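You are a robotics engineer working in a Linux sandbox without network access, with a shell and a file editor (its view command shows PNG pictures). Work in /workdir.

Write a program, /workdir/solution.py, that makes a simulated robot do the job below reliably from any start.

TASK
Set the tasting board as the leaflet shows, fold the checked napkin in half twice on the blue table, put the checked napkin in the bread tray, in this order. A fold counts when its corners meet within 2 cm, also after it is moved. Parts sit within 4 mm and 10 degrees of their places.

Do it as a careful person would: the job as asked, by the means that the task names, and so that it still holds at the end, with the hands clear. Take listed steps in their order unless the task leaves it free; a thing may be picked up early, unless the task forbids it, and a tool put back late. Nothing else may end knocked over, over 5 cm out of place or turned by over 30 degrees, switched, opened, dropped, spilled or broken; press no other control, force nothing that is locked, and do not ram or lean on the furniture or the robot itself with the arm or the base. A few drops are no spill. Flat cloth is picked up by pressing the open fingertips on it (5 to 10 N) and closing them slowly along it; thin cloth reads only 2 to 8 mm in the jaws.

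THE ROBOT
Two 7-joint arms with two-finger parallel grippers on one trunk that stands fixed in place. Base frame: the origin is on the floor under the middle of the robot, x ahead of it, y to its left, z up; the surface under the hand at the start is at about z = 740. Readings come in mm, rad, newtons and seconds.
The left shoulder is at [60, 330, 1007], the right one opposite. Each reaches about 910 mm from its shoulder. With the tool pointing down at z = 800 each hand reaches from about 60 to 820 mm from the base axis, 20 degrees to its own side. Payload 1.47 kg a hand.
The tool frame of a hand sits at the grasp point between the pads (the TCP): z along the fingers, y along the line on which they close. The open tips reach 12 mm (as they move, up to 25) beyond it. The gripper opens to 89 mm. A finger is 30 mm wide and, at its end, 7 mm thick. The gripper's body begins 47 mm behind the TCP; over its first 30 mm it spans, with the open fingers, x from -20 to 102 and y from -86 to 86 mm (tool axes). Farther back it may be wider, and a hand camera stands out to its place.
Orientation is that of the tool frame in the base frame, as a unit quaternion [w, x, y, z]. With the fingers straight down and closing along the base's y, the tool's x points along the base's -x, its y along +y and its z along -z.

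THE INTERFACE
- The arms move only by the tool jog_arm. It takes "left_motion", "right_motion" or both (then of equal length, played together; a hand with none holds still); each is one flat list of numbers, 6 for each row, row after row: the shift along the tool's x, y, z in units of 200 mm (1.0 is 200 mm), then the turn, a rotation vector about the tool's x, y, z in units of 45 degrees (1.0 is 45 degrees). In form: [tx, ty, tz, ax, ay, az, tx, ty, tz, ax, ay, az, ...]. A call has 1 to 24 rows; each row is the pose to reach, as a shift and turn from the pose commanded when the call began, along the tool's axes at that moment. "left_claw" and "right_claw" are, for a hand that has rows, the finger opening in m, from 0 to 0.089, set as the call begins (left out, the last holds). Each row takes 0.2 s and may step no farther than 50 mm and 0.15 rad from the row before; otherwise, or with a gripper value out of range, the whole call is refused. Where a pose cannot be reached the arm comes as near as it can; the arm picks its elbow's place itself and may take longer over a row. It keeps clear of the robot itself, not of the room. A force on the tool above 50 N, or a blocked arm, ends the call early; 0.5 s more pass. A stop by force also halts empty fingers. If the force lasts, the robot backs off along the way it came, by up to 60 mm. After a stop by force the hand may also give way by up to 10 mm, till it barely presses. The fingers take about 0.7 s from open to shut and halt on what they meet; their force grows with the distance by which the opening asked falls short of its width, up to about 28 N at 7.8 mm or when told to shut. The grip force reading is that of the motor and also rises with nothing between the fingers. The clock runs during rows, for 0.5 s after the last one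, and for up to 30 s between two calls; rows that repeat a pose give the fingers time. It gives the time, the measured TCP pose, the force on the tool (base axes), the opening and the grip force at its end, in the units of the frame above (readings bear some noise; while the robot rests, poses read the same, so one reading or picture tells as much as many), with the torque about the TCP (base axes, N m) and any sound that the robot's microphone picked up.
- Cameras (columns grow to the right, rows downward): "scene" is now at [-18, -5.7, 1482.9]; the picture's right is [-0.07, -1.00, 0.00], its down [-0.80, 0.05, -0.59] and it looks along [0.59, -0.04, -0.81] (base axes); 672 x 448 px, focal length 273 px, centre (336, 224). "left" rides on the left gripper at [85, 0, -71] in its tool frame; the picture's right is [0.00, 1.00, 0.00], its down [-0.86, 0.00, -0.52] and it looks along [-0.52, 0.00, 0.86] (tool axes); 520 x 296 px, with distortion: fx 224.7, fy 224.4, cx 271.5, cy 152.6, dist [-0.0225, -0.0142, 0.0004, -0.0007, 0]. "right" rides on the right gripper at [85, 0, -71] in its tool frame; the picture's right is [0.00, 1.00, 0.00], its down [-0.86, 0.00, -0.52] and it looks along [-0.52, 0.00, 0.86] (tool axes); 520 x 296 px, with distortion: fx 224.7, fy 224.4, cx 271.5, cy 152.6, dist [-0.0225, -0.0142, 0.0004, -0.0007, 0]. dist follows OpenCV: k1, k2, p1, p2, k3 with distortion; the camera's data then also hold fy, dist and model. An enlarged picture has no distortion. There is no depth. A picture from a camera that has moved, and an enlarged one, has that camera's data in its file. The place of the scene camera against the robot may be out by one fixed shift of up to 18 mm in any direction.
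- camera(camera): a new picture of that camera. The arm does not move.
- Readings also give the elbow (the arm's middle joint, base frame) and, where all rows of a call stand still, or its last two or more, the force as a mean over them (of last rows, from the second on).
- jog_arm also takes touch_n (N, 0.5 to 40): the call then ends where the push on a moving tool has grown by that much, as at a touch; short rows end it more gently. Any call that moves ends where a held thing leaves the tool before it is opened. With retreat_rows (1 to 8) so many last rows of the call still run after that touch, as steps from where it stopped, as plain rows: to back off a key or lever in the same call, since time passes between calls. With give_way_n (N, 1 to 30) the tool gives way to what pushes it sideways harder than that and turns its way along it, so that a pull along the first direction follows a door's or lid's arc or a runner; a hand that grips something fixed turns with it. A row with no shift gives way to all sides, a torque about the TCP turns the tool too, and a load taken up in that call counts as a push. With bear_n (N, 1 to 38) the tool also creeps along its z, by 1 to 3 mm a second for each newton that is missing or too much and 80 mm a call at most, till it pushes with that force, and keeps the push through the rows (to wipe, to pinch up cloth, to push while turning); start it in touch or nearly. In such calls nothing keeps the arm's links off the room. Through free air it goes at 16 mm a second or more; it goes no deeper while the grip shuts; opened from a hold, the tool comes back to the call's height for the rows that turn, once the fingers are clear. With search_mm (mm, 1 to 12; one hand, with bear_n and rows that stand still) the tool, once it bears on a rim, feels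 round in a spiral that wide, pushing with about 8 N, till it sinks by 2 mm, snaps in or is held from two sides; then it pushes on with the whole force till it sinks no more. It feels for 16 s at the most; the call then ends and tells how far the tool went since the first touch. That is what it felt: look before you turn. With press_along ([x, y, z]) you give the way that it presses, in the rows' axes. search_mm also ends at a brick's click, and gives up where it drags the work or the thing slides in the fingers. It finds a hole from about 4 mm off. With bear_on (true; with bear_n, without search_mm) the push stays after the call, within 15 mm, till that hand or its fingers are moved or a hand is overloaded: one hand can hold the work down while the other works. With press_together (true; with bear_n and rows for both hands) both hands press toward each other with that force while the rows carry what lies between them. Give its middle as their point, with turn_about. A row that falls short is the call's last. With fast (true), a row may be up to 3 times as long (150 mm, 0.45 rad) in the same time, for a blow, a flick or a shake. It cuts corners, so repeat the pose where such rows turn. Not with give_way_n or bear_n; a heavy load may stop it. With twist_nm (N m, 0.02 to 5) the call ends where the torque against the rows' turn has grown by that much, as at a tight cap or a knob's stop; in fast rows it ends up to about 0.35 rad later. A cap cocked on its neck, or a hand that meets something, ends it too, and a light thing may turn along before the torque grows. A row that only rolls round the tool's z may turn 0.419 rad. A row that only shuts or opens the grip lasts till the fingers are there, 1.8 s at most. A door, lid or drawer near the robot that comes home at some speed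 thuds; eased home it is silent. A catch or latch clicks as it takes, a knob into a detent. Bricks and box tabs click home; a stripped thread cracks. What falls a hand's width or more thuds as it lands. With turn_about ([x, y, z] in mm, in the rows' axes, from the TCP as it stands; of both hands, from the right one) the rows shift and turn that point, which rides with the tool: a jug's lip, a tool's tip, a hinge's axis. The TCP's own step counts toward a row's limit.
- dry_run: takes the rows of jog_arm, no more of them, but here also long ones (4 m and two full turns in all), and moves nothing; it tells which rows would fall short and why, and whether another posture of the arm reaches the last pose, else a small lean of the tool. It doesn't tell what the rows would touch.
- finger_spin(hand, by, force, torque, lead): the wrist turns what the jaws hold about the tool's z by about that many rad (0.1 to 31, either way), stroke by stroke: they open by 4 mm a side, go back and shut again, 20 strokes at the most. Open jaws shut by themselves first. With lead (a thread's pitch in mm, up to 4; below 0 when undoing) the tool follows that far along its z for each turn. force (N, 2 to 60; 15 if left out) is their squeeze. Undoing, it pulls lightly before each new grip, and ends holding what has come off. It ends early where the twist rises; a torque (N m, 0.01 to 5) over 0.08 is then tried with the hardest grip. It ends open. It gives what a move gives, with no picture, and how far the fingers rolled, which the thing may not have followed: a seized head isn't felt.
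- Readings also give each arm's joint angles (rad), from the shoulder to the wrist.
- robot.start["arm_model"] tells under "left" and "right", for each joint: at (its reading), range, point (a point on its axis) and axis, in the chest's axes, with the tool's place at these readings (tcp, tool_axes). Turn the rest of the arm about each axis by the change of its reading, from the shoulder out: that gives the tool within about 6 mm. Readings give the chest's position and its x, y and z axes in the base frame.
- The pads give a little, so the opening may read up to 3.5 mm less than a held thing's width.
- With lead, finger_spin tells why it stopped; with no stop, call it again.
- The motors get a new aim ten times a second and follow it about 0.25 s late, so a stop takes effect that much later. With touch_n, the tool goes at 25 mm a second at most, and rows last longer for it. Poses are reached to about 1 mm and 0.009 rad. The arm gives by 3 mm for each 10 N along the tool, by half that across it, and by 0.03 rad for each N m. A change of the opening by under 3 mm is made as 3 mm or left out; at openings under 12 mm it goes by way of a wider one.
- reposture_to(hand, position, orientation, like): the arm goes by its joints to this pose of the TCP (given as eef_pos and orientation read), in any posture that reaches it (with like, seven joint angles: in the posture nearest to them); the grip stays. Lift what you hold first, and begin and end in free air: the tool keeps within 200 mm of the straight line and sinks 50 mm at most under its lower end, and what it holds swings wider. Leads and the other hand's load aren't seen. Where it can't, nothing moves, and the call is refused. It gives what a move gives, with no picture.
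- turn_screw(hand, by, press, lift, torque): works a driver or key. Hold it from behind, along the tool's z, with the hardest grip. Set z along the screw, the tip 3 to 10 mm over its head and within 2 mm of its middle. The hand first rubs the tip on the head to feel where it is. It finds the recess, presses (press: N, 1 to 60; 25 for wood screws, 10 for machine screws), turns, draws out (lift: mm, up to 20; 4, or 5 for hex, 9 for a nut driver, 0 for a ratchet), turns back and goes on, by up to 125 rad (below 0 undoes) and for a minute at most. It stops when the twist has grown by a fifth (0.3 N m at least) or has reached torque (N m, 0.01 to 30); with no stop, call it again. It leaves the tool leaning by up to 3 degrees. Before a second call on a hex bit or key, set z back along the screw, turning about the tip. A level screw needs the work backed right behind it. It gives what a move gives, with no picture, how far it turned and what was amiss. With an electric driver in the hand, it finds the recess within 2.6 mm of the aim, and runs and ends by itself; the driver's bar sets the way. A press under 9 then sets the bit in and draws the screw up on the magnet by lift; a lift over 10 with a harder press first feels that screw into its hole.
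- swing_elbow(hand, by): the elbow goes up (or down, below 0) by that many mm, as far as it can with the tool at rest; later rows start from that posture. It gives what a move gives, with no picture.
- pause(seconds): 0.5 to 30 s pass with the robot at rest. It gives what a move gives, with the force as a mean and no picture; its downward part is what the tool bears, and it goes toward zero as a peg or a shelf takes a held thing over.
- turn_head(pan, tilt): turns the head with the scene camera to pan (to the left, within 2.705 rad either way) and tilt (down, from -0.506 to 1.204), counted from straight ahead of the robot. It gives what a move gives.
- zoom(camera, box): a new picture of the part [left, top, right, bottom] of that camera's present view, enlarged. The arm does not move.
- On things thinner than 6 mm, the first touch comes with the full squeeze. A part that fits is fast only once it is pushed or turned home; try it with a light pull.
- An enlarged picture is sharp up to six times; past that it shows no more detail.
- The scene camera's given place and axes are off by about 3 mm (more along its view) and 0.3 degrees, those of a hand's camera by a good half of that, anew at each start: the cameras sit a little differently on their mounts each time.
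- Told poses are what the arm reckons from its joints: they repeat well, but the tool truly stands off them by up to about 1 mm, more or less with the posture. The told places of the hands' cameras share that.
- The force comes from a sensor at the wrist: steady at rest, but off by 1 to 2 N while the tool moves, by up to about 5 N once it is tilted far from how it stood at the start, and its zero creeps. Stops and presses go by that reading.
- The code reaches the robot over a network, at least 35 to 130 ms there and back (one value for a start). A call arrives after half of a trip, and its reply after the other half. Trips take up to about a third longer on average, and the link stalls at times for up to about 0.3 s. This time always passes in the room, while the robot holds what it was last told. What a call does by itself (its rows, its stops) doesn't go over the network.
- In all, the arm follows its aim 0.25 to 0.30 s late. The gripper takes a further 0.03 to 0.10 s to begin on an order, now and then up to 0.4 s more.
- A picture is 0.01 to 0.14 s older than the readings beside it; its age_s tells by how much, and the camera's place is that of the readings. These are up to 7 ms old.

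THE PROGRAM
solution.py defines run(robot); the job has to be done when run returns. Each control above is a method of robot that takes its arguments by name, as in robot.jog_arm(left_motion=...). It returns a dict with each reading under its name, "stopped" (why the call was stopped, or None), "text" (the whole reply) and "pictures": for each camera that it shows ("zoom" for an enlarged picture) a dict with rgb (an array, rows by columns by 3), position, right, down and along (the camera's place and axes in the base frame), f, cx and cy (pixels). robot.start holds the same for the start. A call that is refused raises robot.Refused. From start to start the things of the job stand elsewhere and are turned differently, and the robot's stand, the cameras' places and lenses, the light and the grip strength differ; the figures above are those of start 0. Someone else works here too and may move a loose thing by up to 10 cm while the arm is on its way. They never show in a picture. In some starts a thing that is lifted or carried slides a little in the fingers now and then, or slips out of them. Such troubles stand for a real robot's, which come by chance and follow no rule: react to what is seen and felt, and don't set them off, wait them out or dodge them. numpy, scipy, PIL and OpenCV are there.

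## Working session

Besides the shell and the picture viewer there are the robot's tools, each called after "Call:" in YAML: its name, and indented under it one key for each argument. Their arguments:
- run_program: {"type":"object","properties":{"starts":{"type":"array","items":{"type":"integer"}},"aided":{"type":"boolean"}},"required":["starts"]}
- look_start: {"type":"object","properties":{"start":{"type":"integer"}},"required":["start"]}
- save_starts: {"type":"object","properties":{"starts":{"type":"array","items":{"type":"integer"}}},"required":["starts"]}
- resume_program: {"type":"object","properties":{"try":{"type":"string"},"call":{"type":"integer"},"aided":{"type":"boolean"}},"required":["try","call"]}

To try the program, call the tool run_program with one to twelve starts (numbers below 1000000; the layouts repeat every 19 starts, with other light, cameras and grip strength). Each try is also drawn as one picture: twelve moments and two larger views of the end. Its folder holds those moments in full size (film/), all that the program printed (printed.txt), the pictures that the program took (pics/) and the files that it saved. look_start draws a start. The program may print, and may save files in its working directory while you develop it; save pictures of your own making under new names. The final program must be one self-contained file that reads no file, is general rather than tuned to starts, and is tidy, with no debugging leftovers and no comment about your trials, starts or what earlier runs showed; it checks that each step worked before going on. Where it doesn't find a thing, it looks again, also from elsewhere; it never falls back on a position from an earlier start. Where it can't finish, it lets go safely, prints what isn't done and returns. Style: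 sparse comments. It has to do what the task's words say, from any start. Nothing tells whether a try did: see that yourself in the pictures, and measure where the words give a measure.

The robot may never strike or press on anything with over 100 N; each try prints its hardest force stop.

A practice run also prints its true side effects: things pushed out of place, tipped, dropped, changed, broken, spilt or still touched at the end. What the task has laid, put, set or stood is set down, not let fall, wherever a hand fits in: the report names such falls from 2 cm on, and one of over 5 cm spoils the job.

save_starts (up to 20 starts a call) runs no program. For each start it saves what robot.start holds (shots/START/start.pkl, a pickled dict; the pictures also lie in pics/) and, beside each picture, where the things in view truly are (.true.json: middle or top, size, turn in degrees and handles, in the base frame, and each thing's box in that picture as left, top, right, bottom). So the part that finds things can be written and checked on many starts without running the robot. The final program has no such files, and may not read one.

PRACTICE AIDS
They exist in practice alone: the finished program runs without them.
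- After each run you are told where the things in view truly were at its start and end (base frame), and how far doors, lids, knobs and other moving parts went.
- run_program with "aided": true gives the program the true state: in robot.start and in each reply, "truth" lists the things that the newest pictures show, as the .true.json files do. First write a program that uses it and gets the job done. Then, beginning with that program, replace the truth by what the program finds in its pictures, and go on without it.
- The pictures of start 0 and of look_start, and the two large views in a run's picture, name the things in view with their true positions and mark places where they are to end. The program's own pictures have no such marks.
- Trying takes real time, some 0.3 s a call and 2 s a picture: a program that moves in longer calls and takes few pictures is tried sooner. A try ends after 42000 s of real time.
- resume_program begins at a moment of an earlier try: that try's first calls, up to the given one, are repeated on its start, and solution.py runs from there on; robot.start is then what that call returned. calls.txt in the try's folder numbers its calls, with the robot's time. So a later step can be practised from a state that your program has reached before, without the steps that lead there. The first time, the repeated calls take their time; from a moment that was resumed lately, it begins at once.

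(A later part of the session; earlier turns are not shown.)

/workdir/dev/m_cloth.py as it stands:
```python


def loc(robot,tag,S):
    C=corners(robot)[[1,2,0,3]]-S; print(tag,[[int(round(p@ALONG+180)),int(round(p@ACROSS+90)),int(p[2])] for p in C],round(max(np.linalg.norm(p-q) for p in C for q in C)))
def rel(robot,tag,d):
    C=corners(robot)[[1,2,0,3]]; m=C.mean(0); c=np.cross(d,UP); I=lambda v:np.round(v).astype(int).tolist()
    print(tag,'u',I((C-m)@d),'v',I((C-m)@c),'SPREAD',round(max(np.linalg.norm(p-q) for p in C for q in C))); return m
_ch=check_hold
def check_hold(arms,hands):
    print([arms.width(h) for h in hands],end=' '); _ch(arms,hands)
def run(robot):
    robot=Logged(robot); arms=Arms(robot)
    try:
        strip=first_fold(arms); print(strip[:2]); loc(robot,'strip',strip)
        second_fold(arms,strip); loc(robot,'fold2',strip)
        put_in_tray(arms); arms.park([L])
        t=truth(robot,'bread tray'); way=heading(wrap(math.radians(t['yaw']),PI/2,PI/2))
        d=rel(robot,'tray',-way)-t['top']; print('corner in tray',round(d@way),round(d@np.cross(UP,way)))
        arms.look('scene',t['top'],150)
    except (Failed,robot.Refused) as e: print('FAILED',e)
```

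Call:
run_program:
  starts: [1,13,14,15,7,11]
  aided: true

```text
start 1: the program ran to its end; ended at 118 s after 66 calls; force stops 0; side effects: none; picture: runs/075_start1/film.png
truly, at the start (base frame, mm): beer tasting board middle [581.0, -243.0, 751.0], turned -89.0 degrees; tasting glass middle [434.0, -136.0, 784.0], turned -58.0 degrees; wheat beer card middle [270.0, -308.0, 770.0], turned -90.0 degrees; tasting glass middle [343.0, -161.0, 784.0], turned 49.0 degrees; pale beer card middle [270.0, -176.0, 770.0], turned -90.0 degrees; tasting glass middle [436.0, -263.0, 784.0], turned 97.0 degrees; amber beer card middle [270.0, -374.0, 770.0], turned -90.0 degrees; tasting glass middle [471.0, -399.0, 784.0], turned -46.0 degrees; hoppy beer card middle [270.0, -242.0, 770.0], turned -90.0 degrees; checked napkin middle [396.0, 107.0, 740.0], its own corners [[216.0, 299.0, 741.0], [207.0, -63.0, 741.0], [567.0, -79.0, 741.0], [576.0, 284.0, 741.0]], 100% lying open; blue table top [545.0, 70.0, 740.0], turned -90.0 degrees; bread tray top [434.0, 472.0, 745.0], turned -92.0 degrees; leaflet middle [784.0, -199.0, 873.0], turned -92.0 degrees; bread tray middle [434.0, 472.0, 755.0], turned -92.0 degrees
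truly, at the end (base frame, mm): beer tasting board middle [581.0, -243.0, 751.0], turned -89.0 degrees; tasting glass middle [434.0, -136.0, 784.0], turned -58.0 degrees; wheat beer card middle [270.0, -308.0, 770.0], turned -90.0 degrees; tasting glass middle [343.0, -161.0, 784.0], turned 49.0 degrees; pale beer card middle [270.0, -176.0, 770.0], turned -90.0 degrees; tasting glass middle [436.0, -263.0, 784.0], turned 97.0 degrees; amber beer card middle [270.0, -374.0, 770.0], turned -90.0 degrees; tasting glass middle [471.0, -399.0, 784.0], turned -46.0 degrees; hoppy beer card middle [270.0, -242.0, 770.0], turned -90.0 degrees; checked napkin middle [435.0, 470.0, 748.0], its own corners [[517.0, 374.0, 747.0], [512.0, 380.0, 748.0], [518.0, 384.0, 750.0], [512.0, 379.0, 746.0]], 26% lying open; blue table top [545.0, 70.0, 740.0], turned -90.0 degrees; bread tray top [434.0, 472.0, 745.0], turned -92.0 degrees; bread tray middle [434.0, 472.0, 755.0], turned -92.0 degrees
[2.1, 2.1] [2.1, 2.1] [440.  85.]
strip [[11, -7, 0], [-1, 4, 0], [374, -2, 1], [362, 4, 0]] 375
[2.1, 2.1] [2.4, 2.4] fold2 [[365, 1, 2], [357, -8, 6], [372, -5, 1], [360, 2, 0]] 16
[2.8] [2.8] tray u [-1, -5, 5, 0] v [3, -3, -2, 3] SPREAD 10
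corner in tray -90 -84

start 13: the program ran to its end; ended at 120 s after 67 calls; force stops 0; side effects: none; picture: runs/075_start13/film.png
truly, at the start (base frame, mm): beer tasting board middle [720.0, -357.0, 751.0], turned 90.0 degrees; tasting glass middle [601.0, -241.0, 784.0], turned 94.0 degrees; wheat beer card middle [420.0, -308.0, 770.0], turned -90.0 degrees; tasting glass middle [556.0, -419.0, 784.0], turned 150.0 degrees; pale beer card middle [420.0, -175.0, 770.0], turned -90.0 degrees; tasting glass middle [369.0, -139.0, 784.0], turned 109.0 degrees; amber beer card middle [420.0, -374.0, 770.0], turned -90.0 degrees; tasting glass middle [541.0, -335.0, 784.0], turned 166.0 degrees; hoppy beer card middle [420.0, -242.0, 770.0], turned -90.0 degrees; checked napkin middle [585.0, 50.0, 740.0], its own corners [[402.0, 240.0, 741.0], [399.0, -123.0, 741.0], [759.0, -133.0, 741.0], [762.0, 230.0, 741.0]], 100% lying open; blue table top [695.0, 70.0, 740.0], turned -90.0 degrees; bread tray top [612.0, 435.0, 745.0], turned -103.0 degrees
truly, at the end (base frame, mm): beer tasting board middle [720.0, -357.0, 751.0], turned 90.0 degrees; tasting glass middle [601.0, -241.0, 784.0], turned 94.0 degrees; wheat beer card middle [420.0, -308.0, 770.0], turned -90.0 degrees; tasting glass middle [556.0, -419.0, 784.0], turned 150.0 degrees; pale beer card middle [420.0, -175.0, 770.0], turned -90.0 degrees; tasting glass middle [369.0, -139.0, 784.0], turned 109.0 degrees; amber beer card middle [420.0, -374.0, 770.0], turned -90.0 degrees; tasting glass middle [541.0, -335.0, 784.0], turned 166.0 degrees; hoppy beer card middle [420.0, -242.0, 770.0], turned -90.0 degrees; checked napkin middle [604.0, 436.0, 749.0], its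 own corners [[678.0, 330.0, 747.0], [669.0, 336.0, 748.0], [674.0, 341.0, 751.0], [676.0, 340.0, 746.0]], 26% lying open; blue table top [695.0, 70.0, 740.0], turned -90.0 degrees; bread tray top [612.0, 435.0, 745.0], turned -103.0 degrees; bread tray middle [612.0, 435.0, 755.0], turned -103.0 degrees
[2.0, 2.0] [2.0, 2.0] [545.  45.]
strip [[7, -3, 1], [-3, 4, 0], [371, -2, 1], [360, 3, 0]] 374
[2.3, 2.0] [2.3, 2.3] fold2 [[361, 1, 2], [354, -6, 9], [365, -9, 1], [355, -2, 0]] 14
[2.7] [2.7] tray u [2, -4, 6, -4] v [5, 1, -5, -1] SPREAD 12
corner in tray -82 -83

start 14: the program ran to its end; ended at 113 s after 66 calls; force stops 0; side effects: none; picture: runs/075_start14/film.png
truly, at the start (base frame, mm): beer tasting board middle [657.0, -221.0, 751.0], turned -80.0 degrees; tasting glass middle [494.0, -111.0, 784.0], turned 54.0 degrees; wheat beer card middle [370.0, -258.0, 770.0], turned -90.0 degrees; tasting glass middle [312.0, -174.0, 784.0], turned -94.0 degrees; pale beer card middle [370.0, -125.0, 770.0], turned -90.0 degrees; tasting glass middle [333.0, -453.0, 784.0], turned 179.0 degrees; amber beer card middle [370.0, -324.0, 770.0], turned -90.0 degrees; tasting glass middle [489.0, -415.0, 784.0], turned -59.0 degrees; hoppy beer card middle [370.0, -192.0, 770.0], turned -90.0 degrees; checked napkin middle [507.0, 146.0, 740.0], its own corners [[312.0, 323.0, 741.0], [333.0, -39.0, 741.0], [693.0, -25.0, 741.0], [671.0, 338.0, 741.0]], 100% lying open; blue table top [645.0, 120.0, 740.0], turned -90.0 degrees; bread tray top [541.0, 522.0, 745.0], turned -97.0 degrees
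truly, at the end (base frame, mm): beer tasting board middle [657.0, -221.0, 751.0], turned -80.0 degrees; tasting glass middle [494.0, -111.0, 784.0], turned 54.0 degrees; wheat beer card middle [370.0, -258.0, 770.0], turned -90.0 degrees; tasting glass middle [312.0, -174.0, 784.0], turned -94.0 degrees; pale beer card middle [370.0, -125.0, 770.0], turned -90.0 degrees; tasting glass middle [333.0, -453.0, 784.0], turned 179.0 degrees; amber beer card middle [370.0, -324.0, 770.0], turned -90.0 degrees; tasting glass middle [489.0, -415.0, 784.0], turned -59.0 degrees; hoppy beer card middle [370.0, -192.0, 770.0], turned -90.0 degrees; checked napkin middle [541.0, 514.0, 749.0], its own corners [[616.0, 412.0, 747.0], [616.0, 422.0, 748.0], [618.0, 425.0, 752.0], [616.0, 422.0, 746.0]], 26% lying open; blue table top [645.0, 120.0, 740.0], turned -90.0 degrees; bread tray top [541.0, 522.0, 745.0], turned -97.0 degrees; bread tray middle [541.0, 522.0, 755.0], turned -97.0 degrees
[2.6, 2.6] [2.6, 2.6] [485. 105.]
strip [[12, -7, 1], [0, 1, 0], [375, -1, 1], [364, 2, 0]] 375
[1.9, 2.6] [2.6, 2.6] fold2 [[362, -2, 2], [360, -7, 6], [372, -5, 1], [360, -1, 0]] 13
[2.9] [2.9] tray u [-2, -5, 8, -2] v [1, -1, -1, 1] SPREAD 14
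corner in tray -92 -87

start 15: the program ran to its end; ended at 108 s after 66 calls; force stops 0; side effects: none; picture: runs/075_start15/film.png
truly, at the start (base frame, mm): beer tasting board middle [661.0, -245.0, 751.0], turned -96.0 degrees; tasting glass middle [476.0, -230.0, 784.0], turned 130.0 degrees; wheat beer card middle [370.0, -308.0, 770.0], turned -90.0 degrees; tasting glass middle [460.0, -464.0, 784.0], turned -94.0 degrees; pale beer card middle [370.0, -175.0, 770.0], turned -90.0 degrees; tasting glass middle [503.0, -381.0, 784.0], turned -138.0 degrees; amber beer card middle [370.0, -374.0, 770.0], turned -90.0 degrees; tasting glass middle [366.0, -462.0, 784.0], turned 103.0 degrees; hoppy beer card middle [370.0, -242.0, 770.0], turned -90.0 degrees; checked napkin middle [537.0, 73.0, 741.0], its own corners [[364.0, 270.0, 741.0], [344.0, -92.0, 741.0], [698.0, -112.0, 770.0], [723.0, 243.0, 741.0]], 100% lying open; blue table top [645.0, 70.0, 740.0], turned -90.0 degrees; bread tray top [574.0, 426.0, 745.0], turned -84.0 degrees; bread tray middle [574.0, 426.0, 755.0], turned -84.0 degrees
truly, at the end (base frame, mm): beer tasting board middle [661.0, -245.0, 751.0], turned -96.0 degrees; tasting glass middle [476.0, -230.0, 784.0], turned 130.0 degrees; wheat beer card middle [370.0, -308.0, 770.0], turned -90.0 degrees; tasting glass middle [460.0, -464.0, 784.0], turned -94.0 degrees; pale beer card middle [370.0, -175.0, 770.0], turned -90.0 degrees; tasting glass middle [503.0, -381.0, 784.0], turned -138.0 degrees; amber beer card middle [370.0, -374.0, 770.0], turned -90.0 degrees; tasting glass middle [366.0, -462.0, 784.0], turned 103.0 degrees; hoppy beer card middle [370.0, -242.0, 770.0], turned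 -90.0 degrees; checked napkin middle [577.0, 428.0, 748.0], its own corners [[675.0, 346.0, 747.0], [668.0, 352.0, 748.0], [672.0, 358.0, 753.0], [672.0, 355.0, 746.0]], 26% lying open; blue table top [645.0, 70.0, 740.0], turned -90.0 degrees; bread tray top [574.0, 426.0, 745.0], turned -84.0 degrees; bread tray middle [574.0, 426.0, 755.0], turned -84.0 degrees
[2.0, 2.0] [2.0, 2.0] [510.  25.]
strip [[10, -5, 0], [-1, 5, 0], [372, -3, 1], [362, 3, 0]] 373
[2.0, 2.0] [2.0, 2.3] fold2 [[362, 1, 2], [356, -5, 9], [368, -6, 1], [358, 1, 0]] 14
[3.1] [3.1] tray u [0, -5, 7, -2] v [4, -1, -3, 0] SPREAD 14
corner in tray -83 -90

start 7: the program ran to its end; ended at 122 s after 68 calls; force stops 0; side effects: none; picture: runs/075_start7/film.png
truly, at the start (base frame, mm): beer tasting board middle [686.0, -250.0, 751.0], turned -87.0 degrees; tasting glass middle [541.0, -137.0, 784.0], turned 119.0 degrees; wheat beer card middle [370.0, -308.0, 770.0], turned -90.0 degrees; tasting glass middle [467.0, -220.0, 784.0], turned 8.0 degrees; pale beer card middle [370.0, -175.0, 770.0], turned -90.0 degrees; tasting glass middle [556.0, -398.0, 784.0], turned 128.0 degrees; amber beer card middle [370.0, -374.0, 770.0], turned -90.0 degrees; tasting glass middle [412.0, -475.0, 784.0], turned 50.0 degrees; hoppy beer card middle [370.0, -242.0, 770.0], turned -90.0 degrees; checked napkin middle [555.0, 101.0, 740.0], its own corners [[361.0, 279.0, 741.0], [380.0, -83.0, 741.0], [740.0, -71.0, 741.0], [720.0, 292.0, 741.0]], 100% lying open; blue table top [645.0, 70.0, 740.0], turned -90.0 degrees; bread tray top [496.0, 450.0, 745.0], turned -105.0 degrees
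truly, at the end (base frame, mm): beer tasting board middle [686.0, -250.0, 751.0], turned -87.0 degrees; tasting glass middle [541.0, -137.0, 784.0], turned 119.0 degrees; wheat beer card middle [370.0, -308.0, 770.0], turned -90.0 degrees; tasting glass middle [467.0, -220.0, 784.0], turned 8.0 degrees; pale beer card middle [370.0, -175.0, 770.0], turned -90.0 degrees; tasting glass middle [556.0, -398.0, 784.0], turned 128.0 degrees; amber beer card middle [370.0, -374.0, 770.0], turned -90.0 degrees; tasting glass middle [412.0, -475.0, 784.0], turned 50.0 degrees; hoppy beer card middle [370.0, -242.0, 770.0], turned -90.0 degrees; checked napkin middle [494.0, 450.0, 749.0], its own corners [[551.0, 337.0, 747.0], [550.0, 344.0, 748.0], [553.0, 346.0, 753.0], [549.0, 346.0, 746.0]], 26% lying open; blue table top [645.0, 70.0, 740.0], turned -90.0 degrees; bread tray top [496.0, 450.0, 745.0], turned -105.0 degrees; bread tray middle [496.0, 450.0, 755.0], turned -105.0 degrees
[2.3, 2.3] [2.3, 2.3] [485.  40.]
strip [[9, -5, 1], [-3, 3, 0], [372, -2, 1], [360, 2, 0]] 376
[2.0, 2.3] [2.0, 2.3] fold2 [[365, -3, 2], [360, -6, 8], [370, -5, 1], [358, -2, 0]] 13
[2.9] [2.9] tray u [-1, -3, 6, -2] v [1, -1, -2, 2] SPREAD 11
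corner in tray -89 -81

start 11: the program ran to its end; ended at 108 s after 65 calls; force stops 0; side effects: none; picture: runs/075_start11/film.png
truly, at the start (base frame, mm): beer tasting board middle [638.0, -420.0, 751.0], turned -88.0 degrees; tasting glass middle [423.0, -342.0, 784.0], turned 39.0 degrees; wheat beer card middle [320.0, -458.0, 770.0], turned -90.0 degrees; tasting glass middle [270.0, -293.0, 784.0], turned 65.0 degrees; pale beer card middle [320.0, -326.0, 770.0], turned -90.0 degrees; tasting glass middle [250.0, -419.0, 784.0], turned -108.0 degrees; amber beer card middle [320.0, -524.0, 770.0], turned -90.0 degrees; tasting glass middle [407.0, -505.0, 784.0], turned 98.0 degrees; hoppy beer card middle [320.0, -392.0, 770.0], turned -90.0 degrees; checked napkin middle [496.0, -57.0, 740.0], its own corners [[314.0, 133.0, 741.0], [309.0, -230.0, 741.0], [669.0, -241.0, 741.0], [673.0, 122.0, 741.0]], 100% lying open; blue table top [595.0, -80.0, 740.0], turned -90.0 degrees; bread tray top [525.0, 330.0, 745.0], turned -78.0 degrees; bread tray middle [525.0, 330.0, 755.0], turned -78.0 degrees
truly, at the end (base frame, mm): beer tasting board middle [638.0, -420.0, 751.0], turned -88.0 degrees; tasting glass middle [423.0, -342.0, 784.0], turned 39.0 degrees; wheat beer card middle [320.0, -458.0, 770.0], turned -90.0 degrees; tasting glass middle [270.0, -293.0, 784.0], turned 65.0 degrees; pale beer card middle [320.0, -326.0, 770.0], turned -90.0 degrees; tasting glass middle [250.0, -419.0, 784.0], turned -108.0 degrees; amber beer card middle [320.0, -524.0, 770.0], turned -90.0 degrees; tasting glass middle [407.0, -505.0, 784.0], turned 98.0 degrees; hoppy beer card middle [320.0, -392.0, 770.0], turned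 -90.0 degrees; checked napkin middle [531.0, 334.0, 748.0], its own corners [[636.0, 259.0, 747.0], [634.0, 270.0, 748.0], [642.0, 292.0, 750.0], [630.0, 269.0, 746.0]], 27% lying open; blue table top [595.0, -80.0, 740.0], turned -90.0 degrees; bread tray top [525.0, 330.0, 745.0], turned -78.0 degrees; domed lid middle [480.0, 785.0, 748.0], turned -90.0 degrees; strawberry tiramisu cup middle [480.0, 875.0, 770.0], turned -50.0 degrees; domed lid middle [570.0, 785.0, 748.0], turned -90.0 degrees; bread tray middle [525.0, 330.0, 755.0], turned -78.0 degrees
[2.1, 2.4] [2.1, 2.4] [480. -75.]
strip [[12, -6, 1], [2, 1, 0], [375, -2, 1], [365, 4, 0]] 373
[2.1, 2.4] [2.4, 2.4] fold2 [[362, -3, 1], [359, -7, 7], [372, -6, 1], [362, 1, 0]] 15
[2.8] [2.8] tray u [2, -18, 13, 2] v [2, -10, 2, 6] SPREAD 34
corner in tray -79 -96
```

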